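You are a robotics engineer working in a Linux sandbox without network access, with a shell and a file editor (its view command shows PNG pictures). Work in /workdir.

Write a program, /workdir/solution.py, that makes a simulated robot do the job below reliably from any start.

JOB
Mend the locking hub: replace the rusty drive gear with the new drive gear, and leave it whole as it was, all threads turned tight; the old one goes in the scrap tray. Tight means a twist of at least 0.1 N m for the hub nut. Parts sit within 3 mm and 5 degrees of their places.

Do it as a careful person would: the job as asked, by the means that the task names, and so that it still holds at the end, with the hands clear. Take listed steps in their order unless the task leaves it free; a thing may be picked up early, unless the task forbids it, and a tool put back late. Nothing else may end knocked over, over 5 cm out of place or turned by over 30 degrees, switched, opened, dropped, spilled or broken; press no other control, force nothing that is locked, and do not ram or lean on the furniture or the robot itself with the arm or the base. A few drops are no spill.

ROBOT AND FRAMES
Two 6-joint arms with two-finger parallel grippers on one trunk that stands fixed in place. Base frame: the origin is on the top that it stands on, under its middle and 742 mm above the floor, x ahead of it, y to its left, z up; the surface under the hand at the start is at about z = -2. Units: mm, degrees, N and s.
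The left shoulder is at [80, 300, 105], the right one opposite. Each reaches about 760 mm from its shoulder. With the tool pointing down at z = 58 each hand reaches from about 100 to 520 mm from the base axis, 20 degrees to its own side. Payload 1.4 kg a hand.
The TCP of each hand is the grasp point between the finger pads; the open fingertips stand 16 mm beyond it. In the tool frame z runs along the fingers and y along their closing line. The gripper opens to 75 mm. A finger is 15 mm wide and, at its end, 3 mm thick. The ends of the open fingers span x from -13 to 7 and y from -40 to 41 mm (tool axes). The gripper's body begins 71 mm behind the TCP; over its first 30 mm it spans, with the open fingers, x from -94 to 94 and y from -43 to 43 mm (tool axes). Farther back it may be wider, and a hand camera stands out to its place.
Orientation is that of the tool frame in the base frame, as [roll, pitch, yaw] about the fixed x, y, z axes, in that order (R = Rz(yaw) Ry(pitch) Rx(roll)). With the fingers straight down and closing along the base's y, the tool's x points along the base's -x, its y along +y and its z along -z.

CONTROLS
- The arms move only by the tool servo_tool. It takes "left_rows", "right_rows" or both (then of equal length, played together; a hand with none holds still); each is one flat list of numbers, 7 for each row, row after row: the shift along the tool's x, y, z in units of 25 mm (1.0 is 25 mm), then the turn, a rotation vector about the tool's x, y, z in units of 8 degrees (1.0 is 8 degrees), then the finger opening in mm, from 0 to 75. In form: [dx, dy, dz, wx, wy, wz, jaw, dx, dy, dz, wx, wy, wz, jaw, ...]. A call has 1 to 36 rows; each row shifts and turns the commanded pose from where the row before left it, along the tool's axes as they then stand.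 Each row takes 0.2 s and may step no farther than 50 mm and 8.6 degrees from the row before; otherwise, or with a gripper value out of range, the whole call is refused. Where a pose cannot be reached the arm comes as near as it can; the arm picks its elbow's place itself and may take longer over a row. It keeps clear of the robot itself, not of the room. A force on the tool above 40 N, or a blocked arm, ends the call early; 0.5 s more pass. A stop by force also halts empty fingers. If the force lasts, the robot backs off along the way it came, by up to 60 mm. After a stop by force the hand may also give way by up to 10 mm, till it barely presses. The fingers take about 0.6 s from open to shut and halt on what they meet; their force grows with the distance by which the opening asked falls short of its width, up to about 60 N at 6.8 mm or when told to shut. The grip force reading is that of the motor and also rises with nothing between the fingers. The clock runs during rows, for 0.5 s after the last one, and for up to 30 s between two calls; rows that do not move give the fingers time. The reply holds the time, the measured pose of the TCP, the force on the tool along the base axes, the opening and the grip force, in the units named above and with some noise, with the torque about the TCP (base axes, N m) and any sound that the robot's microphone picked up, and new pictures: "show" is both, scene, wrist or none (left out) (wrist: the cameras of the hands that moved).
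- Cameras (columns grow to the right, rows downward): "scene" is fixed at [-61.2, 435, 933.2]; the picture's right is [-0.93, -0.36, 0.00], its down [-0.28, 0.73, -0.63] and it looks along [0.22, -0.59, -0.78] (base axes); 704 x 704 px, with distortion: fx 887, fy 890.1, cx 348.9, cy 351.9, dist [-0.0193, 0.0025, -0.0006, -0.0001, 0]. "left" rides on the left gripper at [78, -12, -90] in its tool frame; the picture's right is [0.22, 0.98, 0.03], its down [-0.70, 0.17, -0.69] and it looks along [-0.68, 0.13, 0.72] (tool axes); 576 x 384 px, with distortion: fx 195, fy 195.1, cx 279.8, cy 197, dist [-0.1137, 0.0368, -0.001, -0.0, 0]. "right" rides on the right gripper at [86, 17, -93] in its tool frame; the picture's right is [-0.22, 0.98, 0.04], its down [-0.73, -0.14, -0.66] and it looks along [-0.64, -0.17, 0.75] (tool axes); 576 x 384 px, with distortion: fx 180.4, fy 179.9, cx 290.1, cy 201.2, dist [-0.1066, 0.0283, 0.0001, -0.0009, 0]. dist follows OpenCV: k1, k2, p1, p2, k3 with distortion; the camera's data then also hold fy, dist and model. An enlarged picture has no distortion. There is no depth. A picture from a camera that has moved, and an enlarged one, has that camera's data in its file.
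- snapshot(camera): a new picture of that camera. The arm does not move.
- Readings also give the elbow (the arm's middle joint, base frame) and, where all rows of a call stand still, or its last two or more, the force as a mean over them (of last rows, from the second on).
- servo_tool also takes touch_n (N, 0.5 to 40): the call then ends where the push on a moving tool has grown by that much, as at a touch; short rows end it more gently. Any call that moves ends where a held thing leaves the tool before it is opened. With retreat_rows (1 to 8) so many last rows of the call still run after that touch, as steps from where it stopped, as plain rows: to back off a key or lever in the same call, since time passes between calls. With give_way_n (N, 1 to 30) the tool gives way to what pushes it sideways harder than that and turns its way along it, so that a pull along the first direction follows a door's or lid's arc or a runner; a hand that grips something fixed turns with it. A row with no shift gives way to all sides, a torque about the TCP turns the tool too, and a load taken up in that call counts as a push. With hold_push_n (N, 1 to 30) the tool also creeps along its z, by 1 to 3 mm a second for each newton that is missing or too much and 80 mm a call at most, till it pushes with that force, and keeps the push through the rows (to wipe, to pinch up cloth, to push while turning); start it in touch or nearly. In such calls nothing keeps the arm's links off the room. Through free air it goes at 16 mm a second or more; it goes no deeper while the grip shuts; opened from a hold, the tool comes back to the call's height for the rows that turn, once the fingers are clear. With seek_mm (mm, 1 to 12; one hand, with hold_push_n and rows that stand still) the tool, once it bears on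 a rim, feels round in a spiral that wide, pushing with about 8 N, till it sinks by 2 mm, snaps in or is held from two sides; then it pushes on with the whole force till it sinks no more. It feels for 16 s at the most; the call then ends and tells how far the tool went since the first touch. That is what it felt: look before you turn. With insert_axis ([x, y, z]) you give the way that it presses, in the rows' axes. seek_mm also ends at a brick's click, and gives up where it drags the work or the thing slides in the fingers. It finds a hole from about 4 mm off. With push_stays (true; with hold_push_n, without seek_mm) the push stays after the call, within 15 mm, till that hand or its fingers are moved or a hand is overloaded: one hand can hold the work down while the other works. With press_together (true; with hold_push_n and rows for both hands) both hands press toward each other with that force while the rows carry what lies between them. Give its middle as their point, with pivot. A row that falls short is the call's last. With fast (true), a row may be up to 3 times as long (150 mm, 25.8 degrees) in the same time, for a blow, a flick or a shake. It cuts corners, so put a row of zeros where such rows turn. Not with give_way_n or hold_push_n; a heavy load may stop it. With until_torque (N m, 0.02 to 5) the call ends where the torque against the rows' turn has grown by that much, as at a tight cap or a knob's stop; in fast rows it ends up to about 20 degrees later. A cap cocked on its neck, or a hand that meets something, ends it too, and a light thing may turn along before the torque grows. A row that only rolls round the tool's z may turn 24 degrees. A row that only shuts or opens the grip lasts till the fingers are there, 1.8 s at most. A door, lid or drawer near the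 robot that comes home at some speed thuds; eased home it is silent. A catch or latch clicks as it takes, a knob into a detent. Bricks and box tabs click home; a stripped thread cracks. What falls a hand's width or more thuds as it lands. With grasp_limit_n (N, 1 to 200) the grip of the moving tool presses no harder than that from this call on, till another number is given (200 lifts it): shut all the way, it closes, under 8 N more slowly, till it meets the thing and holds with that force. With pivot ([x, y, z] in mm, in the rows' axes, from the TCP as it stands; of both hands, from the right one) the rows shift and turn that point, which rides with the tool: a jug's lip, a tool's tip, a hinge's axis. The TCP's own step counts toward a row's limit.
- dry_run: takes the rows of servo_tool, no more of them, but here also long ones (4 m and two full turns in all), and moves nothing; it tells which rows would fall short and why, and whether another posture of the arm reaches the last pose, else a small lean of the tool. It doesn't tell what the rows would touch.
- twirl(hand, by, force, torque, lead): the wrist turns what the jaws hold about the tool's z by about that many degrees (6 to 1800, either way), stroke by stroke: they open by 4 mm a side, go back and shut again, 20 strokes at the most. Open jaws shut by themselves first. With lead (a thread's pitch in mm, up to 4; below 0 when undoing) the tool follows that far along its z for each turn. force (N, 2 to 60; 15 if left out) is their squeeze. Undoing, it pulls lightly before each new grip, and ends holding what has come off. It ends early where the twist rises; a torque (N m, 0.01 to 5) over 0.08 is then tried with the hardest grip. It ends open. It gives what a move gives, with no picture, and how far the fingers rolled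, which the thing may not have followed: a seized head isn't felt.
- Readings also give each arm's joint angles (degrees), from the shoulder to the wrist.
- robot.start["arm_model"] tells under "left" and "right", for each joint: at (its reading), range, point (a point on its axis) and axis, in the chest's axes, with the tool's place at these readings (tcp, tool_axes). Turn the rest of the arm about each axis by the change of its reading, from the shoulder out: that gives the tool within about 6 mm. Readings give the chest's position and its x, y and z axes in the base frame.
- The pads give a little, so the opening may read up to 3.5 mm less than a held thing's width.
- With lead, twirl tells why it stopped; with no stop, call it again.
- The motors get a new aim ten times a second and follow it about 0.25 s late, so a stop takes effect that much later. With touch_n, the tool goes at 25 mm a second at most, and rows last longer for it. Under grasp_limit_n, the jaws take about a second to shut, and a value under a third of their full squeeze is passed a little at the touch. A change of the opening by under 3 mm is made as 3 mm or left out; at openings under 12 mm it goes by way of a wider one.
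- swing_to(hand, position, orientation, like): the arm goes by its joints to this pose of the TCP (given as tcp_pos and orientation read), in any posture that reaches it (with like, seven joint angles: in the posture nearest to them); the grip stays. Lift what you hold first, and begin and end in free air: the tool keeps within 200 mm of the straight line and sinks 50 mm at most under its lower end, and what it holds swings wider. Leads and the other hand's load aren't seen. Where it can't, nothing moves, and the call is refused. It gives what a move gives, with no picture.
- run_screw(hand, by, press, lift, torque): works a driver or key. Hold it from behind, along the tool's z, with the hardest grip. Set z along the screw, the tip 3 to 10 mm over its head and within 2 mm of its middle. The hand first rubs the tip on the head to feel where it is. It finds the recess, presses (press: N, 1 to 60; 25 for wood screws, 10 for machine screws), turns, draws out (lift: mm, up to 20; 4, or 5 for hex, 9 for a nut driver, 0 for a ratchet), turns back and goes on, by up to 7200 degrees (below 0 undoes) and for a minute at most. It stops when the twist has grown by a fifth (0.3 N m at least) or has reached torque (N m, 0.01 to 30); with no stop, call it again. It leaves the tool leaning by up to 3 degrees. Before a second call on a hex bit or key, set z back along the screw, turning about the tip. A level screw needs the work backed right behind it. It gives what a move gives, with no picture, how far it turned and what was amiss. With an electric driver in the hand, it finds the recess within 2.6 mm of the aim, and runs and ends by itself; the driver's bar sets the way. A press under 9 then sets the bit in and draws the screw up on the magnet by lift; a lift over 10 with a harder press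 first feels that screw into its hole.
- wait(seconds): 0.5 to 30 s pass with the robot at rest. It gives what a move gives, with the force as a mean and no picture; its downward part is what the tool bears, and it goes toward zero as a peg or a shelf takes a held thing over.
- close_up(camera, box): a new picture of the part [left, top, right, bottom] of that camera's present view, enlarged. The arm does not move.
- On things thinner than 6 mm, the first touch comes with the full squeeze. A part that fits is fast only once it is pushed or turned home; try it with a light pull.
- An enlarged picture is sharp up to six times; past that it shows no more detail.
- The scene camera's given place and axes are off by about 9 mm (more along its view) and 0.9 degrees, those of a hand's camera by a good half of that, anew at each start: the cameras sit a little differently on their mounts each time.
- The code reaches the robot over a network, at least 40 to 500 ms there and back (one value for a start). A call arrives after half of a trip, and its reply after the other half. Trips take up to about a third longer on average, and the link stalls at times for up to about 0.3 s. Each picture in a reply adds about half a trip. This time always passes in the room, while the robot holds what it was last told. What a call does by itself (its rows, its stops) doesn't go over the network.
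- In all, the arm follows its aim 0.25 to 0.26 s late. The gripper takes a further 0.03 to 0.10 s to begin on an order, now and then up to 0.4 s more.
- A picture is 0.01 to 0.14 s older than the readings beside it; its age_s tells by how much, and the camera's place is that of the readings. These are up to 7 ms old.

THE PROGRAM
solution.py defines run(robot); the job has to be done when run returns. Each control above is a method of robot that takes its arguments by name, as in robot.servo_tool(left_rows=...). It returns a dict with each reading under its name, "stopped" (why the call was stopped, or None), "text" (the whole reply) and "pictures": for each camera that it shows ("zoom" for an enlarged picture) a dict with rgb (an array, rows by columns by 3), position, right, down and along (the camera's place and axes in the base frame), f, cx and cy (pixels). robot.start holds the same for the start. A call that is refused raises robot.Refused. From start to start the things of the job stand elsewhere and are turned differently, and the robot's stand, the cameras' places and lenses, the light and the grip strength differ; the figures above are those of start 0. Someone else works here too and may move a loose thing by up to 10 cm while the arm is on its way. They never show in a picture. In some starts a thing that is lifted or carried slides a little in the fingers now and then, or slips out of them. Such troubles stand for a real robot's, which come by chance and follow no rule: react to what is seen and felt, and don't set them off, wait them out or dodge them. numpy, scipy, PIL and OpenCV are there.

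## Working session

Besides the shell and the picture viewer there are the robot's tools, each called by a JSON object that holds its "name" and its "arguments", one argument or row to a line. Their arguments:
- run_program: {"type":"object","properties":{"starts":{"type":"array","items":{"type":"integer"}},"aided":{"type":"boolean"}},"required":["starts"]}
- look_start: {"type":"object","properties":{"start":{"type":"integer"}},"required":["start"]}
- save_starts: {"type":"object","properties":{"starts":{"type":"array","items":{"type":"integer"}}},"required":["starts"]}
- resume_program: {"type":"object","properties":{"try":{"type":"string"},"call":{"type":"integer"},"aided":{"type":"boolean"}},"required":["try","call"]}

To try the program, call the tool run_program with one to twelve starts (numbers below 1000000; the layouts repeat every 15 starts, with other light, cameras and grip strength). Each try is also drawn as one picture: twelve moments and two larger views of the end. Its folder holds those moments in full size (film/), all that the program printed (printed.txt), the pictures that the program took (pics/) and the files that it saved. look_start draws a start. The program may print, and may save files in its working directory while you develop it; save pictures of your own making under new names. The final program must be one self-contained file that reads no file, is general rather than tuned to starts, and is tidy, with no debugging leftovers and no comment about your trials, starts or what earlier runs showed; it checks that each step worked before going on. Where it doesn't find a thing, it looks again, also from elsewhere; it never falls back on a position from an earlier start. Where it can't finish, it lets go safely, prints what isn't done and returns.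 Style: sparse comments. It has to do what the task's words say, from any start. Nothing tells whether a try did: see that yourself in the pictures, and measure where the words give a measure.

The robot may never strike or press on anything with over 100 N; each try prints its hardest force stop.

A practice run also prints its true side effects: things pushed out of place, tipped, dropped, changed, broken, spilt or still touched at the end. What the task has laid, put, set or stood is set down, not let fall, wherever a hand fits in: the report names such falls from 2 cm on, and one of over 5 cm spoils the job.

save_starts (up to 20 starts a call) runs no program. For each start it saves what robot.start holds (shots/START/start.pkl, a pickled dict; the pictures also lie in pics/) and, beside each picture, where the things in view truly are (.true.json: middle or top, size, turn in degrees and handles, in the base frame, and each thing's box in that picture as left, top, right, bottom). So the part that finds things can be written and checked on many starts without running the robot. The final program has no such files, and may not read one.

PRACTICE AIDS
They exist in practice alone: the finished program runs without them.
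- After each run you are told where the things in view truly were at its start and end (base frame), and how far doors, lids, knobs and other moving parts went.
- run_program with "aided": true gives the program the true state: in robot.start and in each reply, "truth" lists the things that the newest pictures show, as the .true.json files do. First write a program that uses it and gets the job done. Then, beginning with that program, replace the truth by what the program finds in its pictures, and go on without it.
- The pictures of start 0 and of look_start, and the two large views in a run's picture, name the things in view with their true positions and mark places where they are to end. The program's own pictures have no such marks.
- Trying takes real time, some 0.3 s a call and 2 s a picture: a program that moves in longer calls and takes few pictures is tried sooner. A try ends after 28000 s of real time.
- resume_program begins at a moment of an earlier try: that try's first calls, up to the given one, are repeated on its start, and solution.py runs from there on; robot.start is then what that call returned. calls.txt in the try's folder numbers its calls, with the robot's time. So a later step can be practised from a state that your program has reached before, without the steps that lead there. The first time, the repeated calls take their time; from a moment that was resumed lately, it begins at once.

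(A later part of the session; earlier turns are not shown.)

```bash
cd /workdir/dev; cat src/c_arm.py src/d_bench.py
```

```text
# ---------------------------------------------------------------- arms

JOINTS = [0, 1, 3, 4, 5, 6]
FLIP = frame(w=(0, 180, 0))
TIP = 15.5


class Stuck(Exception):
    pass


def hand(p, yaw, lean=0.):
    """A tool pose with the fingers down; the camera then looks along yaw. lean swings the fingers that way."""
    return frame(p, (0, 0, yaw)) @ FLIP @ frame(w=(0, -lean, 0))


def heading(T):
    return np.degrees(np.arctan2(-T[..., 0, 1], T[..., 1, 1]))


def between(A, B, pace=25., turn=7.):
    """Even steps from pose A to pose B, without A."""
    d = gap(A, B)
    n = int(np.ceil(max(norm(d[:3]) / pace, norm(d[3:]) / turn, 1e-6)))
    return [A @ step(d * i / n) for i in range(1, n + 1)]


class Camera:
    """The fixed camera; camera is its pose as far as known."""

    def __init__(self, robot, side):
        self.robot, self.side, self.lens = robot, side, View(robot.start["pictures"][side])
        self.mount = self.lens.told

    @property
    def camera(self):
        return self.mount

    def seen(self, picture):
        view = View(picture)
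        view.pose = self.camera
        return view

    def look(self):
        return self.seen(self.robot.snapshot(camera=self.side)["pictures"][self.side])

    def zoom(self, points):
        """An enlarged picture that holds these points, as far as they are in view."""
        box = self.lens.box(apply(inv(self.camera), points))
        return self.seen(self.robot.close_up(camera=self.side, box=box)["pictures"]["zoom"]) if box else self.look()


class Arm(Camera):
    """One arm with its camera, and a model of where the tool truly is for what the motors read."""

    # Expected size of the joints' offsets, of their sag and of the mounting's shift and turn.
    SLACK = np.array([2, 1, 1.2, 2, 2.5, 3.5, .5, .5, .5, 2, 2, 2, .15, .15, .5])
    # How far each joint trails its aim.
    FRICTION = np.array([.22, .36, .45, .3, .08, .35])

    def __init__(self, robot, side):
        super().__init__(robot, side)
        model, chest = robot.start["arm_model"][side], np.array(robot.start["chest position"])
        self.zero, self.limits = np.array(model["at"])[JOINTS], np.array(model["range"])[JOINTS]
        self.points, axes = np.array(model["point"])[JOINTS] + chest, np.array(model["axis"])[JOINTS]
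        self.axes = axes / norm(axes, axis=1, keepdims=True)
        self.twists = np.zeros((6, 4, 4))
        self.twists[:, :3, :3] = np.cross(np.eye(3), self.axes[:, None])
        self.twists[:, :3, 3] = np.cross(self.points, self.axes)
        self.tool = frame(model["tcp"] + chest)
        self.tool[:3, :3] = Rotation.from_matrix(np.array(model["tool_axes"]).T).as_matrix()
        self.base = self.points[0, :2]
        self.errors, self.rest, self.sightings = np.zeros(len(self.SLACK)), np.eye(4), []
        self.jaw, self.load, self.hold, self.width = 75., None, None, 0.
        self.take(robot.start)
        self.aim = self.meant = self.q
        self.mount = inv(self.read) @ self.lens.told

    def take(self, reply):
        get = lambda name: np.array(reply[f"{self.side}_{name}"], float)
        self.read = frame(get("tcp_pos"))
        self.read[:3, :3] = Rotation.from_euler("xyz", get("orientation"), degrees=True).as_matrix()
        self.q = self.solve(self.read, get("joint angles")[JOINTS])[0]
        self.opening, self.force, self.torque = float(get("opening")), get("contact_force"), get("torque")
        return reply

    def chain(self, q):
        """The tool's pose and a point on and the direction of each joint's axis; q may be a stack."""
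        a = np.radians(q - self.zero)[..., None, None]
        links = np.eye(4) + np.sin(a) * self.twists + (1 - np.cos(a)) * (self.twists @ self.twists)
        for i in range(1, 6):
            links[..., i, :, :] = links[..., i - 1, :, :] @ links[..., i, :, :]
        turned = lambda v: (links[..., :3, :3] @ v[..., None])[..., 0]
        return links[..., 5, :, :] @ self.tool, turned(self.points) + links[..., :3, 3], turned(self.axes)

    def solve(self, goal, q):
        for _ in range(30):
            T, points, axes = self.chain(q)
            turn = np.cross(T[..., :3, :3], goal[..., :3, :3], axis=-2).sum(-1) / 2
            miss = np.concatenate([goal[..., :3, 3] - T[..., :3, 3], 200 * turn], -1)
            if abs(miss).max() < .005:
                break
            J = np.concatenate([np.cross(axes, T[..., None, :3, 3] - points), 200 * axes], -1)
            change = np.degrees(np.linalg.solve(J @ J.swapaxes(-1, -2) + 25 * np.eye(6), J @ miss[..., None])[..., 0])
            q = q + change / np.maximum(1, abs(change).max(-1, keepdims=True) / 25)
        return q, norm(miss, axis=-1) < .1

    def offsets(self, q, errors):
        _, points, axes = self.chain(q)
        arms = (points[..., 5:, :] + points[..., [2, 3, 5], :]) / 2 - points[..., 1:4, :]
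        offsets = errors[:6] + 0 * q
        offsets[..., 1:4] -= errors[6:9] * np.cross(axes[..., 1:4, :], arms)[..., 2] / 200
        return offsets

    def truly(self, q, errors):
        return step(errors[9:15]) @ self.chain(q + self.offsets(q, errors))[0]

    def pose_at(self, q):
        return self.truly(q, self.errors) @ self.rest

    @property
    def pose(self):
        return self.pose_at(self.q)

    @property
    def camera(self):
        return self.pose @ self.mount

    def joints_for(self, goal, spare=1.5):
        """The readings that truly put the tool at goal (may be a stack), and whether they are in range."""
        goal = inv(step(self.errors[9:15])) @ np.asarray(goal) @ inv(self.rest)
        out = bearing(np.moveaxis(goal[..., :2, 3] - self.base, -1, 0))
        q = np.array([0, 10, 100, 70, 90, 0.]) + 0 * out[..., None]
        q[..., 0], q[..., 5] = out * self.axes[0, 2], wrap(heading(goal) - out) * np.sign(self.axes[5, 2])
        bent, solved = self.solve(goal, q)
        q = bent - self.offsets(bent - self.offsets(bent, self.errors), self.errors)
        return q, solved & ((q > self.limits[:, 0] + spare) & (q < self.limits[:, 1] - spare)).all(-1)

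    def follow(self, path, start=None, **options):
        """Runs through joint angles, each aimed ahead by what friction holds back."""
        q = self.q if start is None else start
        lead, aim, rows = self.aim - q, self.chain(self.aim)[0], []
        for onward in path:
            way, q = onward - q, onward
            ease = np.where((way * lead > 0) & (abs(lead) > self.FRICTION), 2, .6)
            lead = lead + (np.sign(way) * self.FRICTION - lead) * np.minimum(1, abs(way) / ease)
            for ahead in between(aim, self.chain(q + lead)[0], 48, 25 if options.get("fast") else 8.4):
                rows.append(gap(aim, ahead))
                aim = ahead
        self.meant, self.aim = q, q + lead
        return self.play(rows + [np.zeros(6)], **options)

    def play(self, rows, **options):
        """Tells whether the rows ended early at a torque that was asked for."""
        for i in range(0, len(rows), 36):
            flat = [float(x) for row in rows[i:i + 36] for x in (*row[:3] / 25, *row[3:] / 8, self.jaw)]
            reply = self.take(self.robot.servo_tool(**{f"{self.side}_rows": flat}, **options))
            if reply["stopped"] or "out of reach" in reply["text"]:
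                self.aim = self.meant = self.q
            if self.load:
                thing, self.load.pose = self.load, self.pose @ self.hold
                if self.opening < self.width - 5:
                    self.load = None
                    raise Stuck(f"the {thing.name} slipped out of the fingers")
            if reply["stopped"] and "until_torque" not in options:
                raise Stuck(reply["stopped"])
            if self.aim is self.q:
                return bool(reply["stopped"])
        if norm(self.force) < 3.5 and norm(self.torque) < .15:
            self.aim = self.q + np.clip(self.aim - self.q, -self.FRICTION - 1.5, self.FRICTION + 1.5)
        return False

    def move(self, *goals, pace=25., turn=7., start=None, **options):
        """Leads the tool along straight lines through true poses."""
        poses = [self.pose_at(self.q if start is None else start)]
        for goal in goals:
            poses += between(poses[-1], goal, pace, turn)
        path, fine = self.joints_for(poses[1:], spare=-1)
        if not fine.all():
            raise Stuck("a place is out of the arm's reach")
        return self.follow(path, start, **options)

    def press(self, *goals, pace=2.5, **options):
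        """Moves the aim on from where it was; the soft joints give about 1 N for each mm held back."""
        return self.move(*goals, pace=pace, start=self.meant, **options)

    def settle(self, goal, within=.5, tries=3):
        for _ in range(tries):
            miss = gap(self.pose, goal)
            if norm(miss[:3]) > within or norm(miss[3:]) > .5 + within / 2:
                self.move(goal, pace=10)

    def relax(self):
        poses = [self.chain(self.aim)[0]]
        poses += between(poses[0], self.read, 5)
        self.aim = self.meant = self.q.copy()
        self.play([gap(*pair) for pair in zip(poses, poses[1:])])

    def grip(self, jaw, force=200):
        self.jaw = float(np.clip(jaw, 0, 75))
        self.play([np.zeros(6)], grasp_limit_n=force)

    def let_go(self, by=12):
        self.load = None
        self.grip(self.opening + by)

    def seen(self, picture):
        view = super().seen(picture)
        for hull in finger_hulls(self.opening):
            view.cover(apply(inv(self.mount), hull))
        return view

    def finger_shot(self):
        half = self.opening / 2
        corners = [[x, side * y, z] for x, y, z in ((7, half, 18), (7, half + 15, -45)) for side in (1, -1)]
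        view = self.zoom(apply(self.pose, corners))
        view.pose, view.open[:] = inv(self.read) @ view.told, 1
        return view, lambda eye: finger_edges(eye, 2 * half)

    def balls(self, q, jaw=None):
        """Balls (x, y, z, r) that cover the hand and the forearm at a stack of joint angles."""
        balls = np.vstack([hand_balls(self.opening if jaw is None else jaw), [*self.mount[:3, 3], 26]])
        points = self.chain(q)[1]
        along = np.linspace(0, 1, 6)[:, None]
        links = np.concatenate([points[:, 2:3] + along * (points[:, 3:4] - points[:, 2:3]), points[:, 4:5]], 1)
        return np.concatenate([carried(self.pose_at(q), balls), np.insert(links, 3, 38, axis=2)], 1)


# ---------------------------------------------------------------- the bench

CELL = 4.
CELLS = np.stack(np.meshgrid(np.arange(-400, 701, CELL), np.arange(-852, 853, CELL), indexing="ij"), -1)
# The robot's own mast and shoulders as solids, each with its yaw added.
ROBOT = np.array([(0, 0, 0, 0, 64, 60, 0), (0, 0, 0, 0, 52, 120, 0), (0, 0, 0, 0, 34, 2000, 0)]
                 + [(60, y, 0, 0, 52, 150, 0) for y in (-300, 300)], float)


def beside(points, solids):
    """The level distance of each point from each solid."""
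    d = points[..., None, :2] - solids[:, :2]
    c, s = polar(1, solids[:, 6])
    u = abs(d[..., 0] * c + d[..., 1] * s) - solids[:, 2]
    v = abs(d[..., 1] * c - d[..., 0] * s) - solids[:, 3]
    return np.hypot(np.maximum(u, 0), np.maximum(v, 0)) + np.minimum(np.maximum(u, v), 0) - solids[:, 4]


class Bench:
    """What stands on the table, and ways for the hands round it."""

    # Postures to pass through: distance from the shoulder, height and lean.
    PERCHES = [(200, 205, 13), (290, 200, 14), (200, 250, 26), (360, 200, 24), (420, 200, 34), (300, 270, 32)]

    def __init__(self, arms):
        self.arms, self.things, self.level = arms, [], 0.
        self.bare = (abs(CELLS[..., 0] - 160) < 160) & (abs(CELLS[..., 1]) < 520)
        self.room = np.full(CELLS.shape[:2], 100.)

    def cells(self, height=0.):
        return np.insert(CELLS, 2, self.level + height, axis=2)

    def votes(self, view):
        """Above zero where this view shows bare table, below zero where it shows something else."""
        cells = self.cells()
        uv = view.pixels(cells)
        bare = view.sample(uv, view.bare(cells[self.bare]))
        return view.shows(uv) * (bare - .3) / norm(cells - view.pose[:3, 3], axis=2) ** 3

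    def chart(self, bare):
        self.bare = bare
        known = (bare | (beside(CELLS, self.solids()).min(-1) < 14)).astype(np.uint8)
        known = cv2.morphologyEx(known, cv2.MORPH_CLOSE, np.ones((3, 3)))
        inside, outside = (cv2.distanceTransform(m, cv2.DIST_L2, 5) for m in (known, 1 - known))
        self.room = CELL * (inside - outside)

    def tray_in(self, views):
        """The largest red oblong that these views show on the table, or None."""
        tray = np.zeros(self.bare.shape, np.uint8)
        for view in views:
            red = (tones(view.img)[..., RED] > .27) * view.open
            tray |= np.minimum(*(view.sample(uv, red) * view.shows(uv) for uv in map(view.pixels, map(self.cells, (5, 28)))))
        tray = cv2.morphologyEx(tray * (sum(map(self.votes, views)) < 0), cv2.MORPH_OPEN, np.ones((3, 3)))
        patches = cv2.findContours(tray, cv2.RETR_EXTERNAL, cv2.CHAIN_APPROX_SIMPLE)[0]
        for patch in sorted(patches, key=cv2.contourArea, reverse=True):
            hull = (CELL * cv2.convexHull(patch)[:, 0, ::-1] + CELLS[0, 0]).astype(np.float32)
            middle, (a, b), yaw = cv2.minAreaRect(hull)
            if min(a, b) > 90 and max(a, b) < 240 and cv2.contourArea(hull) > .8 * a * b:
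                tray = Thing(tray_kind(a / 2, b / 2), frame([*middle, self.level], (0, 0, yaw)))
                if self.bare[abs(beside(CELLS, tray.solids()[:1])[..., 0] - 25) < 10].mean() > .3:
                    return tray
        return None

    def room_at(self, points):
        """How far these points lie from anything unknown; below zero within it."""
        at = np.clip(np.round((points[..., :2] - CELLS[0, 0]) / CELL).astype(int), 0, np.array(self.room.shape) - 1)
        return self.room[at[..., 0], at[..., 1]]

    def solids(self, skip=()):
        skip = [*skip] + [arm.load for arm in self.arms]
        return np.vstack([ROBOT] + [thing.solids() for thing in self.things if thing not in skip])

    def clearance(self, arm, q, jaw=None, skip=(), loaded=False):
        """The least gap round the hand at each of a stack of joint angles."""
        balls = arm.balls(q, jaw)
        if loaded and arm.load:
            hull = apply(arm.hold, arm.load.hull(-1))
            balls = np.concatenate([balls, carried(arm.pose_at(q), np.insert(hull, 3, 2, axis=1))], 1)
        solids = self.solids(skip)
        side, above = beside(balls, solids), balls[..., 2:3] - solids[:, 5]
        gaps = (np.hypot(np.maximum(side, 0), np.maximum(above, 0)) + np.minimum(np.maximum(side, above), 0)).min(-1)
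        room, height = self.room_at(balls), balls[..., 2] - self.level
        if loaded:
            gaps = np.minimum(gaps, height)
        for other in self.arms:
            if other is not arm:
                far = other.balls(other.q[None])[0]
                far = np.vstack([far[far[:, 3] > 5], [*other.pose[:3, 3], 55]])
                gaps = np.minimum(gaps, (norm(balls[..., None, :3] - far[:, :3], axis=-1) - far[:, 3] - 20).min(-1))
        # Anything unknown counts as a steep heap that is shunned but may be grazed for want of a better way.
        heap = np.maximum(room, (height - np.minimum(30 - 1.5 * room, 270)) / 1.8) - balls[..., 3]
        gaps = np.minimum(gaps - balls[..., 3], np.maximum(heap, 1 + 2.5 * np.exp(np.minimum(heap, 0) / 40))).min(-1)
        wrist = arm.pose_at(q) @ (-30, 0, -100, 1)
        return np.minimum(gaps, norm(wrist[:, :2] - arm.base, axis=1) - 136)

    def ease(self, arm, tools, jaw, rise, skip=()):
        """How well the hand fits at each of these poses and on its way down to them; -inf where it doesn't."""
        (low, fine), (high, also) = (arm.joints_for(raised(tools, dz), spare) for dz, spare in ((0, 3), (rise, .5)))
        worth, fine = np.full(len(tools), -np.inf), fine & also
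        if fine.any():
            gaps = np.minimum(*(self.clearance(arm, q[fine], jaw, skip) for q in (low, high)))
            stretch = np.maximum(abs(norm(tools[fine, :2, 3] - arm.base, axis=1) - 250), 50)
            worth[fine] = np.where(gaps > .8, 10 * np.clip(gaps, 0, 30) ** .5 - .05 * abs(low[fine, 5]) - .12 * stretch, -np.inf)
        return worth

    def perch(self, arm, out, roll, index=0):
        r, z, lean = self.PERCHES[index]
        return np.r_[arm.joints_for(hand([*arm.base + polar(r, out), z], out, lean))[0][:5], roll]

    def vantages(self, arm, point):
        """Three postures from which the hand's camera sees this point from different sides."""
        out = bearing(point[:2] - arm.base)
        perches = [self.perch(arm, out + swing, 0, i)[:5] for i in range(4) for swing in range(-45, 46, 15)]
        q = np.array([np.r_[perch, roll] for perch in perches for roll in range(-105, 106, 15)])
        P = inv(arm.pose_at(q) @ arm.mount) @ np.r_[point, 1]
        fine = (abs(arm.lens.project(P) / arm.lens.size - (.5, .32)) < (.2, .16)).all(1) & (abs(q[:, 0]) < 140)
        if fine.any():
            fine[fine] = self.clearance(arm, q[fine], 75, loaded=True) > 15
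        q, far = q[fine], P[fine, 2]
        return q[[np.argmin(far + way * q[:, 5] + abs(q[:, 5])) for way in (0, 3, -3)]] if len(q) else []

    def route(self, arm, goal):
        """A path of joint angles to goal that keeps as clear as it can."""
        perches = [self.perch(arm, 0, 0, i)[1:5] for i in range(len(self.PERCHES))]
        over = lambda q: [[]] + [[np.r_[q[0], perch, q[5]]] for perch in perches]
        found = []
        for vias in (first + last for first in over(arm.q) for last in over(goal)):
            path = [arm.q]
            for q in vias + [goal]:
                path += list(np.linspace(path[-1], q, int(np.ceil(abs((q - path[-1]) / [5, 5, 5, 5, 5, 7]).max())) + 1)[1:])
            path = np.array(path + [goal])
            fine = np.repeat(path, 2, 0)
            fine = (fine[1:] + fine[:-1]) / 2
            gaps = self.clearance(arm, fine, max(arm.jaw, arm.opening), loaded=True)
            gone = np.r_[0, np.cumsum(norm(np.diff(arm.pose_at(fine)[:, :3, 3], axis=0), axis=1))]
            need = np.minimum(22, np.minimum(gaps[0] + .12 * gone, gaps[-1] + .12 * (gone[-1] - gone)) - 2)
            found.append((max(0, (need - gaps).max()), len(path), gaps.min() - min(.5, gaps[0] - 1), path[1:]))
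            if not vias and not found[0][0]:
                break
        _, _, least, path = min(found, key=lambda f: 10 * f[0] + f[1] + 1000 * (f[2] < 0))
        if least < 0:
            raise Stuck("there is no clear way for the hand")
        return path

    def go(self, arm, q):
        arm.follow(self.route(arm, np.clip(q, arm.limits[:, 0] + .5, arm.limits[:, 1] - .5)))

    def travel(self, arm, goal):
        q, fine = arm.joints_for(goal, spare=-1)
        if not fine:
            raise Stuck("a place is out of the arm's reach")
        self.go(arm, q)

    def withdraw(self, arm):
        home = self.perch(arm, 25 * np.sign(arm.base[1]), 0)
        if abs(arm.q - home).max() > 8:
            self.go(arm, home)
```

```bash
cd /workdir/dev; cat src/b_models.py src/e_eyes.py
```

```text
# Sizes of the hub and its parts at scale 1. Each frame has its origin under the thing's middle.
STUD_CIRCLE, STUD_TOP, STUD_ANGLES = 37., 117.2, (0, 120, 240)
BODY_TOP, GEAR_SEAT, SPRING_SEAT, SHAFT_TOP, CAP_TOP = 53., 57.2, 78.2, 93.4, 103.
NUT_HEIGHT, PITCH, THREAD_TOP = 11., 1.25, 112.5
BACKWARDS = [1, 1, 1, -1, -1, -1]


def finger_edges(eye, jaw):
    outer = [[5.55, 24.2, -50.9], [5.75, 14, -26.9], [5.6, 7.77, -11.73], [5.62, 3, 15]]
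    tip = [[6.38, 2.3, 14.66], [6.38, 1.1, 14.66]]
    back = [[5.6, 0, 15.3], [-5.17, 0, 15.4], [-17.3, 0, 1.9], [-31.1, .96, -13.3], [-44.9, 1.88, -28.6]]
    front = [[5.6, 0, 15.3], [5.6, 0, 2], [5.6, 2.28, -35]]
    parts = []
    for side in (1, -1):
        E = np.vstack([stroke(outer, 10), stroke(tip, 4), stroke(back if side * eye[1] < jaw / 2 else front, 8)])
        E[:, 1] += jaw / 2
        parts.append(E * [1, side, 1, side, 1, side])
    return mark(np.vstack(parts), DARK)


def finger_hulls(jaw):
    tip = [[6, 0, 15.5], [6, 3, 15.5], [-5.5, 0, 15.5], [6, 8, -12], [6, .5, -12], [-30, .5, -12]]
    root = [[6, 8, -12], [6, .5, -12], [-30, .5, -12], [6, 25, -52], [6, 25, -71], [6, 2, -71], [-80, 2, -71]]
    hulls = [(np.array(h) + [0, jaw / 2, 0]) * [1, side, 1] for h in (tip, root) for side in (1, -1)]
    return hulls + [np.array([[x, y, z] for x in (-80, -10) for y in (-70, 70) for z in (-55, -100)])]


def hand_balls(jaw):
    back = stroke([[-4.6, 1, 15], [-17, 1, 1.5], [-44, 3, -29], [-70, 5, -58]], 5)[:, :3]
    front = stroke([[4.6, 2, 15], [4.6, 6.8, -12], [4.6, 23, -51], [-60, 23, -66]], 5)[:, :3]
    side = stroke([[-4, 2, 15], [-14, 6, -12], [-30, 21, -51]], 4)[:, :3]
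    finger = np.insert(np.vstack([[[4.6, 1.5, 14.5], [-4.2, 1.5, 14.5]], back, front, side]), 3, 1, axis=1)
    body = [[x, y, -91, 22] for x in (-72, -44, -16) for y in (-24, 24)]
    body += [[20, 0, -90, 16], [50, 0, -90, 16], [-44, 0, -135, 40], [-44, 0, -180, 40]]
    return np.vstack([(finger + [0, jaw / 2, 0, 0]) * [1, way, 1, 1] for way in (1, -1)] + [body])


def hub_edges(eye, capped=True, dial=False):
    parts = [mark(outline(lambda r, z: polygon(r, z, 4, 25), [(93.5, 0), (95, 1.4), (95, 4.4), (93.5, 5.9)], eye), BLUE),
             mark(outline(lambda r, z: ring(r, z, 80), [(80.4, 6), (81.9, 7.4), (81.9, 16.5), (80.4, 18)], eye)
                  * BACKWARDS, BLUE),
             mark(ring(48, 52.45, 40), ANY, .5)]
    parts += [mark(polygon(4, 11.7, 6, 1, polar(115.9, a)), BRIGHT) for a in range(45, 360, 90)]
    parts += [mark(ring(4.7, 46.25, 14, polar(68, a)), BRIGHT) for a in range(30, 360, 60)]
    parts += [mark(ring(2.7, STUD_TOP, 16, polar(STUD_CIRCLE, a)), BRIGHT) for a in STUD_ANGLES]
    posts = [(0, 0, 80, 8, 16), (0, 0, 47, 18, 52.4)] + [(*polar(68, a), 6.5, 18, 44) for a in range(30, 360, 60)]
    if dial:
        parts.append(mark(ring(23.8, 104.4, 40), RED, .5))
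    if capped:
        posts += [(0, 0, 32, 55, 103)] + [(0, y, 7.5, 106, 124) for y in (-12, 0, 12)]
        posts += [(*polar(STUD_CIRCLE, a), 11, 55, 114) for a in STUD_ANGLES]
    else:
        posts += [(0, 0, 24, 55, 100)] + [(*polar(STUD_CIRCLE, a), 5, 55, 114) for a in STUD_ANGLES]
    return unhidden(parts, eye, posts)


def hub_rough(eye):
    parts = [mark(polygon(95, 3, 4, 12), BLUE), mark(ring(82, 12, 36) * BACKWARDS, BLUE), mark(ring(24, 105, 24), RED)]
    return unhidden(parts, eye, [(0, 0, 47, 18, 100)])


def nut_edges(eye):
    flange = mark(outline(lambda r, z: ring(r, z, 30), [(8.62, .3), (8.62, 1)], eye), GOLD)
    parts = [mark(ring(6.32, NUT_HEIGHT, 30)), mark(ring(4.26, NUT_HEIGHT, 24) * BACKWARDS, GOLD),
             unhidden([flange], eye, [(0, 0, 7.3, 2, NUT_HEIGHT)])]
    for a in range(30, 390, 60):
        corner = polar(7.48, a)
        if max(polar(1, a + side) @ (eye[:2] - corner) for side in (30, -30)) > 0:
            parts.append(mark(stroke([[*corner, 2.2], [*corner, 9.8]], 8)))
    return np.vstack(parts)


def cap_edges(eye):
    parts = [mark(outline(lambda r, z: ring(r, z, 50), [(23.8, 49.8), (23.8, 51.8)], eye), RED),
             mark(ring(29.7, 48.7, 50), ANY, .7),
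             mark(outline(lambda r, z: oblong(5.9 + r, 15.95 + r, z, 6), [(0, 51), (0, 66.2), (-1.5, 67.7)], eye))]
    posts = [(0, 0, 29, 3, 46)] + [(0, y, 4.5, 52, 66) for y in range(-10, 11, 5)]
    for tube in polar(STUD_CIRCLE, STUD_ANGLES).T:
        parts += [mark(flanks(9.76, 5, 47, 10, eye, tube)), mark(ring(9.76, 49.7, 20, tube)), mark(ring(5.6, 49.7, 14, tube))]
        posts.append((*tube, 8.8, 2, 48))
    return unhidden(parts, eye, posts)


def spring_edges(eye):
    turned = np.arange(-72, 1) * 22.5
    coil = np.c_[polar(18, turned + 90).T, 14.6 + 2.83 * turned / 360]
    E, wire = stroke(coil, 3), stroke(coil, 7)[:, :3] - eye
    side = np.c_[1.55 * unit(np.cross(E[:, 3:], eye - E[:, :3])), 0 * E[:, 3:]]
    rays = unit(np.r_[E + 1.5 * side, E - 1.5 * side][:, :3] - eye)
    clear = ((wire ** 2).sum(1) - (rays @ wire.T) ** 2).min(1) > 4
    return mark(np.r_[E + side, (E - side) * BACKWARDS][clear], YELLOW)


GEAR_FACE = np.r_[star([(19.2, 2.15), (20.37, 1.13), (22.6, .41)], 21, 18, 1),
                  star([(15.55, 3.97), (13.59, 1.63)], 21, 6, 4) * BACKWARDS]
GEAR_FOOT = star([(18.93, 2.52), (23.84, 1.04)], 2.5, 18, 2)


def gear_edges(eye):
    facing = (unit(GEAR_FOOT[:, :2]) * unit(eye[:2] - GEAR_FOOT[:, :2])).sum(1) > .3
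    return np.r_[mark(GEAR_FACE), mark(GEAR_FOOT[facing], ANY, .5)]


def washer_edges(eye):
    E = outline(lambda r, z: ring(r, z, 130), [(23, .3), (23, 4.2)], eye)
    return mark(E[E[:, :2] @ eye[:2] > 0])


def gear_rough(eye):
    return mark(np.r_[ring(20.3, 21, 24), ring(14.6, 21, 20) * BACKWARDS], BLUE)


# A solid is (x, y, half length, half width, rounding, top). grips gives the width for each heading of
# the hand, high the fingertips' height there, and entry the height in the hub where the fit begins.
Kind = namedtuple("Kind", "name solids edges rough period grips high lean force entry", defaults=[None] * 8)

HUB = Kind("hub", [(0, 0, 95, 95, 0, 6), (0, 0, 0, 0, 82, 18), (0, 0, 0, 0, 48, BODY_TOP), (0, 0, 0, 0, 13, SHAFT_TOP)]
           + [(*polar(115.9, a), 0, 0, 6, 12) for a in range(45, 360, 90)]
           + [(*polar(68, a), 0, 0, 6.5, 47) for a in range(30, 360, 60)]
           + [(*polar(STUD_CIRCLE, a), 0, 0, 4, STUD_TOP) for a in STUD_ANGLES], hub_edges, hub_rough, 90)
NUT = Kind("nut", [(0, 0, 0, 0, 8.7, NUT_HEIGHT)], nut_edges, drum(8, 0, 10, GOLD), 60,
           dict.fromkeys(range(0, 360, 60), 12.6), high=4, lean=0, force=40, entry=STUD_TOP)
CAP = Kind("cap", [(0, 0, 0, 0, 30, 50), (0, 0, 0, 0, 24, 52), (0, 0, 6, 16, 0, 68)]
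           + [(*polar(STUD_CIRCLE, a), 0, 0, 10, 50) for a in STUD_ANGLES], cap_edges, drum(23.8, 50, 52, RED), 360,
           {90: 12, 270: 12, 0: 32, 180: 32}, high=56.5, lean=20, force=200, entry=STUD_TOP)
SPRING = Kind("spring", [(0, 0, 0, 0, 19.6, 16)], spring_edges, drum(19.5, 2, 14, YELLOW), 360,
              dict.fromkeys(STUD_ANGLES, 39), high=4.5, lean=0, force=30, entry=SHAFT_TOP)
NEW_GEAR = Kind("new gear", [(0, 0, 0, 0, 23.8, 21)], gear_edges, gear_rough, 60,
                dict.fromkeys(range(0, 360, 20), 46), high=9, lean=0, force=200, entry=SHAFT_TOP)
OLD_GEAR = NEW_GEAR._replace(name="rusty gear", rough=drum(23, 2, 20, RED))
WASHER = Kind("washer", [(0, 0, 0, 0, 23, 4.2)], washer_edges, period=0)


def tray_kind(a, b):
    walls = [(x * (a - 3), 0, 0, b - 3, 3, 31) for x in (-1, 1)] + [(0, y * (b - 3), a - 3, 0, 3, 31) for y in (-1, 1)]
    return Kind("scrap tray", [(0, 0, a, b, 0, 3)] + walls)


class Thing:
    def __init__(self, kind, pose, size=1., seat=None):
        self.kind, self.name, self.pose, self.size, self.seat = kind, kind.name, pose, size, seat
        self.shape = S = size * np.array(kind.solids, float)
        self.radius, self.height = (norm(S[:, :2], axis=1) + norm(S[:, 2:4], axis=1) + S[:, 4]).max(), S[:, 5].max()

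    @property
    def at(self):
        return self.pose[:3, 3]

    @property
    def yaw(self):
        return bearing(self.pose[:2, 0])

    def model(self, **options):
        return scaled(self.kind.edges, self.size, **options)

    def spot(self, z, r=0., angle=0.):
        return self.pose @ frame(self.size * np.r_[polar(r, angle), z])

    def hull(self, margin=0.):
        return np.vstack([ring(self.radius + margin, z, 12)[:, :3] for z in (0, self.height)])

    def solids(self):
        S = self.shape
        middles = apply(self.pose, np.c_[S[:, :2], S[:, 5]])
        return np.c_[middles[:, :2], S[:, 2:5], middles[:, 2], np.full(len(S), self.yaw)]

    def grasps(self):
        """The tool's poses in this thing's frame for taking it, each with its width and its merit."""
        kind = self.kind
        return [(hand((0, 0, kind.high * self.size), a, lean) @ frame((0, 0, -TIP)), width * self.size, -width - abs(lean))
                for a, width in kind.grips.items() for lean in (kind.lean, 25, -28)]

    def seats(self):
        return np.array([self.seat @ spin(a) for a in range(0, 360, self.kind.period)])


# ---------------------------------------------------------------- finding things

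class Surveyor:
    """Finds the hub, learns from it where the hands truly are, and keeps track of the loose things."""

    SEEN = .3

    def __init__(self, robot):
        self.scene, self.arms = Camera(robot, "scene"), [Arm(robot, side) for side in ("left", "right")]
        self.bench = Bench(self.arms)
        self.hub = self.cap = self.tray = self.arm = None

    def look_outs(self, arms):
        """Takes each hand round the table, and yields it wherever it has a new view."""
        for arm in arms:
            self.make_way(arm)
            for swing, roll in ((55, 90), (0, 90), (-55, 90), (-55, -90), (0, -90), (55, -90)):
                self.bench.go(arm, self.bench.perch(arm, swing * np.sign(arm.base[1]), roll))
                yield arm
            self.bench.withdraw(arm)

    def survey(self):
        bench = self.bench
        for arm in self.arms:
            out = bearing(arm.pose[:2, 3] - arm.base)
            arm.move(hand([*arm.base + polar(210, out), 150], out))
        taken = [(arm, arm.q, arm.look()) for arm in self.look_outs(self.arms)]
        views = [self.scene.look()] + [view for _, _, view in taken]
        self.find_hub(views)
        for arm in self.arms:
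            if arm is not self.arm:
                bench.withdraw(self.arm)
                self.calibrate(arm, bench.vantages(arm, self.hub.spot(40)[:3, 3]))
                bench.withdraw(arm)
        fit = self.behold(self.scene, 15)
        if fit.share > self.SEEN:
            self.scene.mount = views[0].pose = self.hub.pose @ inv(fit.pose) @ self.scene.camera
        for arm, q, view in taken:
            view.pose = arm.pose_at(q) @ arm.mount
            keep("look", arm, view)
        keep("look", None, views[0])
        bench.level = self.hub.spot(-1)[2, 3]
        bench.chart(sum(map(bench.votes, views)) > 0)
        return views

    # ---- the hub, and where the hands are

    def find_hub(self, views):
        bench = self.bench
        self.hub = hub = Thing(HUB, np.eye(4))
        bench.things.append(hub)
        bare = sum(map(bench.votes, views)) > 0
        for group in (views[:1], views[1:]):
            for hint in self.hints(group, hub, (200, 0), 520)[:2]:
                hub.pose = hint.pose
                bench.chart(bare)
                self.arm = arm = min(self.arms, key=lambda arm: norm(arm.base - hub.at[:2]))
                out = bearing(hub.at[:2] - arm.base)
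                lean = max(0, norm(hub.at[:2] - arm.base) - 280) / 6
                above = (arm.joints_for(frame(hub.at + (0, 0, z), (*polar(lean + more, out - 90), 0)) @ hand((0, 0, 0), out + yaw))[0]
                         for z, yaw, more in ((208, 0, 15), (183, 65, 7), (183, -65, 7), (172, 0, 5)))
                if lean < 25 and self.calibrate(arm, above):
                    return
                bench.withdraw(arm)
        raise Stuck("the hub wasn't found")

    def calibrate(self, arm, postures):
        fingers = []
        for q, jaw in zip(postures, (75, 40, 20, 60)):
            arm.jaw = jaw
            self.bench.go(arm, q)
            fingers.append(arm.finger_shot())
            fit = align(fingers, np.eye(4), [4, 3, 4, .5, .5, .5])
            arm.mount = inv(fit.pose) @ fingers[-1][0].pose
            log("fingers", fit.share, gap(np.eye(4), fit.pose))
            first = not self.arm.sightings
            fit = self.behold(arm, 8 if arm.sightings else 18, range(0, 360, 90 if first else 360))
            if fit.share > self.SEEN:
                if first:
                    self.hub.pose = frame(self.hub.at, (0, 0, bearing(fit.pose[:2, 0])))
                camera = inv(fit.pose) @ arm.camera
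                camera[:3, 3] /= self.hub.size
                arm.sightings.append((arm.q, camera))
                self.refit()
            elif first:
                break
        return len(arm.sightings) > 0

    def refit(self):
        """Explains all sightings of the hub by errors of the arms and by the hub's place and size."""
        hub, count = self.hub, len(Arm.SLACK)
        placed = lambda x: (hub.pose @ frame(x[:3], (0, 0, x[3])), hub.size + x[4] / 100)

        def misses(x):
            (pose, size), out = placed(x), [x[:5] / [30, 30, 10, 10, 8]]
            for arm, errors in zip(self.arms, x[5:].reshape(-1, count)):
                noise = np.repeat([.3, .1] if arm is self.arm else [1, .2], 3)
                out += [gap(arm.truly(q, errors) @ arm.mount, pose @ frame(C[:3, 3] * (size - 1)) @ C) / noise
                        for q, C in arm.sightings] + [errors / Arm.SLACK]
            return np.concatenate(out)

        x = least_squares(misses, np.concatenate([np.zeros(5)] + [arm.errors for arm in self.arms]), max_nfev=6).x
        hub.pose, hub.size = placed(x)
        for arm, errors in zip(self.arms, x[5:].reshape(-1, count)):
            arm.errors, arm.rest = errors, np.eye(4)
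        log("refit", hub.at, hub.yaw, round(hub.size * 100, 1), norm(misses(np.r_[np.zeros(5), x[5:]])))

    def behold(self, eye, doubt=3., turns=(0,)):
        """Fits the hub to a picture of its whole and one of its top."""
        hub = self.hub
        model = hub.model(capped=not self.cap or norm(self.cap.at - self.cap.seat[:3, 3]) < 10, dial=not self.cap)

        def shot(pose, *rings):
            view = eye.zoom(apply(pose, hub.size * np.vstack([ring(r, z, 12)[:, :3] for r, z in rings])))
            if eye is not self.scene and eye.load:
                view.cover(apply(inv(eye.mount) @ eye.hold, eye.load.hull()))
            return view, model

        shots, guesses = [shot(hub.pose, (124 + 2 * doubt, 0), (39 + 2 * doubt, 120))], [hub.pose]
        if doubt > 4:
            hints = scan(shots[0][0], scaled(hub_rough, hub.size), [hub.pose @ spin(a) for a in range(-12, 13, 4)], 4 * doubt, 4, 2)
            guesses = [hint.pose @ spin(a) for hint in hints for a in turns[:2]]
        rough = best(align(shots, guess, [doubt] * 3 + [.5 + doubt / 6] * 3, 200) for guess in guesses)
        shots.append(shot(rough.pose, (48, 112)))
        fit = best(align(shots, rough.pose @ spin(a), [1, 1, 1, .5, .5, .5]) for a in turns)
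        log("behold", eye.side, rough.share, fit.share, gap(hub.pose, fit.pose))
        keep("hub", None, shots[0][0], fit=fit.pose, s=hub.size, skip=doubt < 4 and fit.share > .5)
        return fit

    def sight(self, arm):
        """Corrects what is left of the hand's error where it now stands."""
        for doubt in (3, 8):
            fit = self.behold(arm, doubt)
            if fit.share > .4:
                arm.rest = arm.rest @ inv(arm.pose) @ self.hub.pose @ inv(fit.pose) @ arm.pose
                return
        raise Stuck("the hub isn't to be seen")

    # ---- loose things

    def hints(self, views, thing, near, reach):
        """The likeliest places of a thing on the table, by its rough outline."""
        pitch, turns = (8, range(0, 90, 10)) if thing is self.hub else (3, (0,))
        tiles = np.unique(np.round((CELLS[::5, ::5] - near) / (24 * pitch)).reshape(-1, 2), axis=0) * 24 * pitch
        tiles = np.insert(tiles[norm(tiles, axis=1) < reach] + near, 2, self.bench.level, axis=1)
        tiles = tiles[np.minimum(*(norm(tiles[:, :2] - arm.base, axis=1) for arm in self.arms)) < 520]
        rough, found = scaled(thing.kind.rough, thing.size), []
        for view in views:
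            shown = (abs(view.pixels(tiles) / view.size - .5) < .6).all(1) & (norm(tiles - view.pose[:3, 3], axis=1) < 3.5 * view.pose[2, 3])
            for tile in tiles[shown]:
                found += scan(view, rough, [frame(tile, (0, 0, a)) for a in turns], 12 * pitch, pitch, 1)
        vacant = lambda at: self.bench.room_at(at) > -36 and all(
            norm(at[:2] - other.at[:2]) > thing.radius for other in self.bench.things if other not in (thing, self.tray))
        found = sorted((fit for fit in found if thing is self.hub or vacant(fit.pose[:3, 3])), key=lambda fit: -fit.share)
        places = np.array([fit.pose[:2, 3] for fit in found])
        return [fit for i, fit in enumerate(found[:30]) if (norm(places[:i] - places[i], axis=1) > thing.radius).all()]

    def inspect(self, eye, thing, guess, reach=10., turn=180., doubt=(1, 1, 2, .7, .7, 3), sure=None):
        """Looks closely for a thing near guess, and notes its pose if it is there."""
        view, model = eye.zoom(apply(guess, thing.hull(reach + 2))), thing.model()
        turn = min(turn, thing.kind.period / 2)
        guesses = [guess] + [hint.pose for hint in scan(view, model, [guess @ spin(a) for a in np.arange(-turn, turn + 1, 5)], reach, 1)]
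        fit = best(align([(view, model)], pose, doubt, 40) for pose in guesses)
        log("inspect", thing.name, eye.side, fit.share, gap(guess, fit.pose))
        keep(thing.name, None, view, fit=fit.pose, guess=guess, s=thing.size, hub=self.hub.pose, share=fit.share)
        found = fit.share > (sure or (.23 if reach < 5 else .34))
        if found:
            thing.pose = fit.pose
        return found

    def spy(self, eye, thing, near, reach):
        return any(self.inspect(eye, thing, hint.pose) for hint in self.hints([eye.look()], thing, near, reach)[:2] if hint.share > .12)

    def search(self, thing, views=()):
        """Finds a thing that isn't where it was: first nearby, then from all round the table."""
        bench = self.bench
        places = [hint.pose[:3, 3] for hint in self.hints(views, thing, (100, 0), 900)[:3]] if views else [thing.at]
        for place in places:
            if self.spy(self.scene, thing, place[:2], 40 if views else 220):
                return
        for place in places:
            arm = min(self.arms, key=lambda arm: norm(arm.base - place[:2]) - 100 * (arm is self.arm))
            self.make_way(arm)
            for q in bench.vantages(arm, np.r_[place[:2], bench.level]):
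                bench.go(arm, q)
                if self.spy(arm, thing, place[:2], 220):
                    return
        self.make_way(None)
        for eye in chain([self.scene], self.look_outs(sorted(self.arms, key=lambda arm: arm is not self.arm))):
            if self.spy(eye, thing, (100, 0), 900):
                return
        raise Stuck(f"the {thing.name} wasn't found")

    def find_tray(self, views):
        """Notes where the tray is; if these views don't show it, looks round the table."""
        bench = self.bench
        tray = bench.tray_in(views) or bench.tray_in([eye.look() for eye in chain(self.look_outs(self.arms), [self.scene])])
        if not tray:
            raise Stuck("the scrap tray wasn't found")
        bench.things, self.tray = [thing for thing in bench.things if thing is not self.tray] + [tray], tray
        bench.chart(bench.bare)
        log("tray", tray.at, tray.yaw, tray.shape[0, 2:4] * 2)

    def make_way(self, arm):
        for other in self.arms:
            if other is not arm:
                self.bench.withdraw(other)
```

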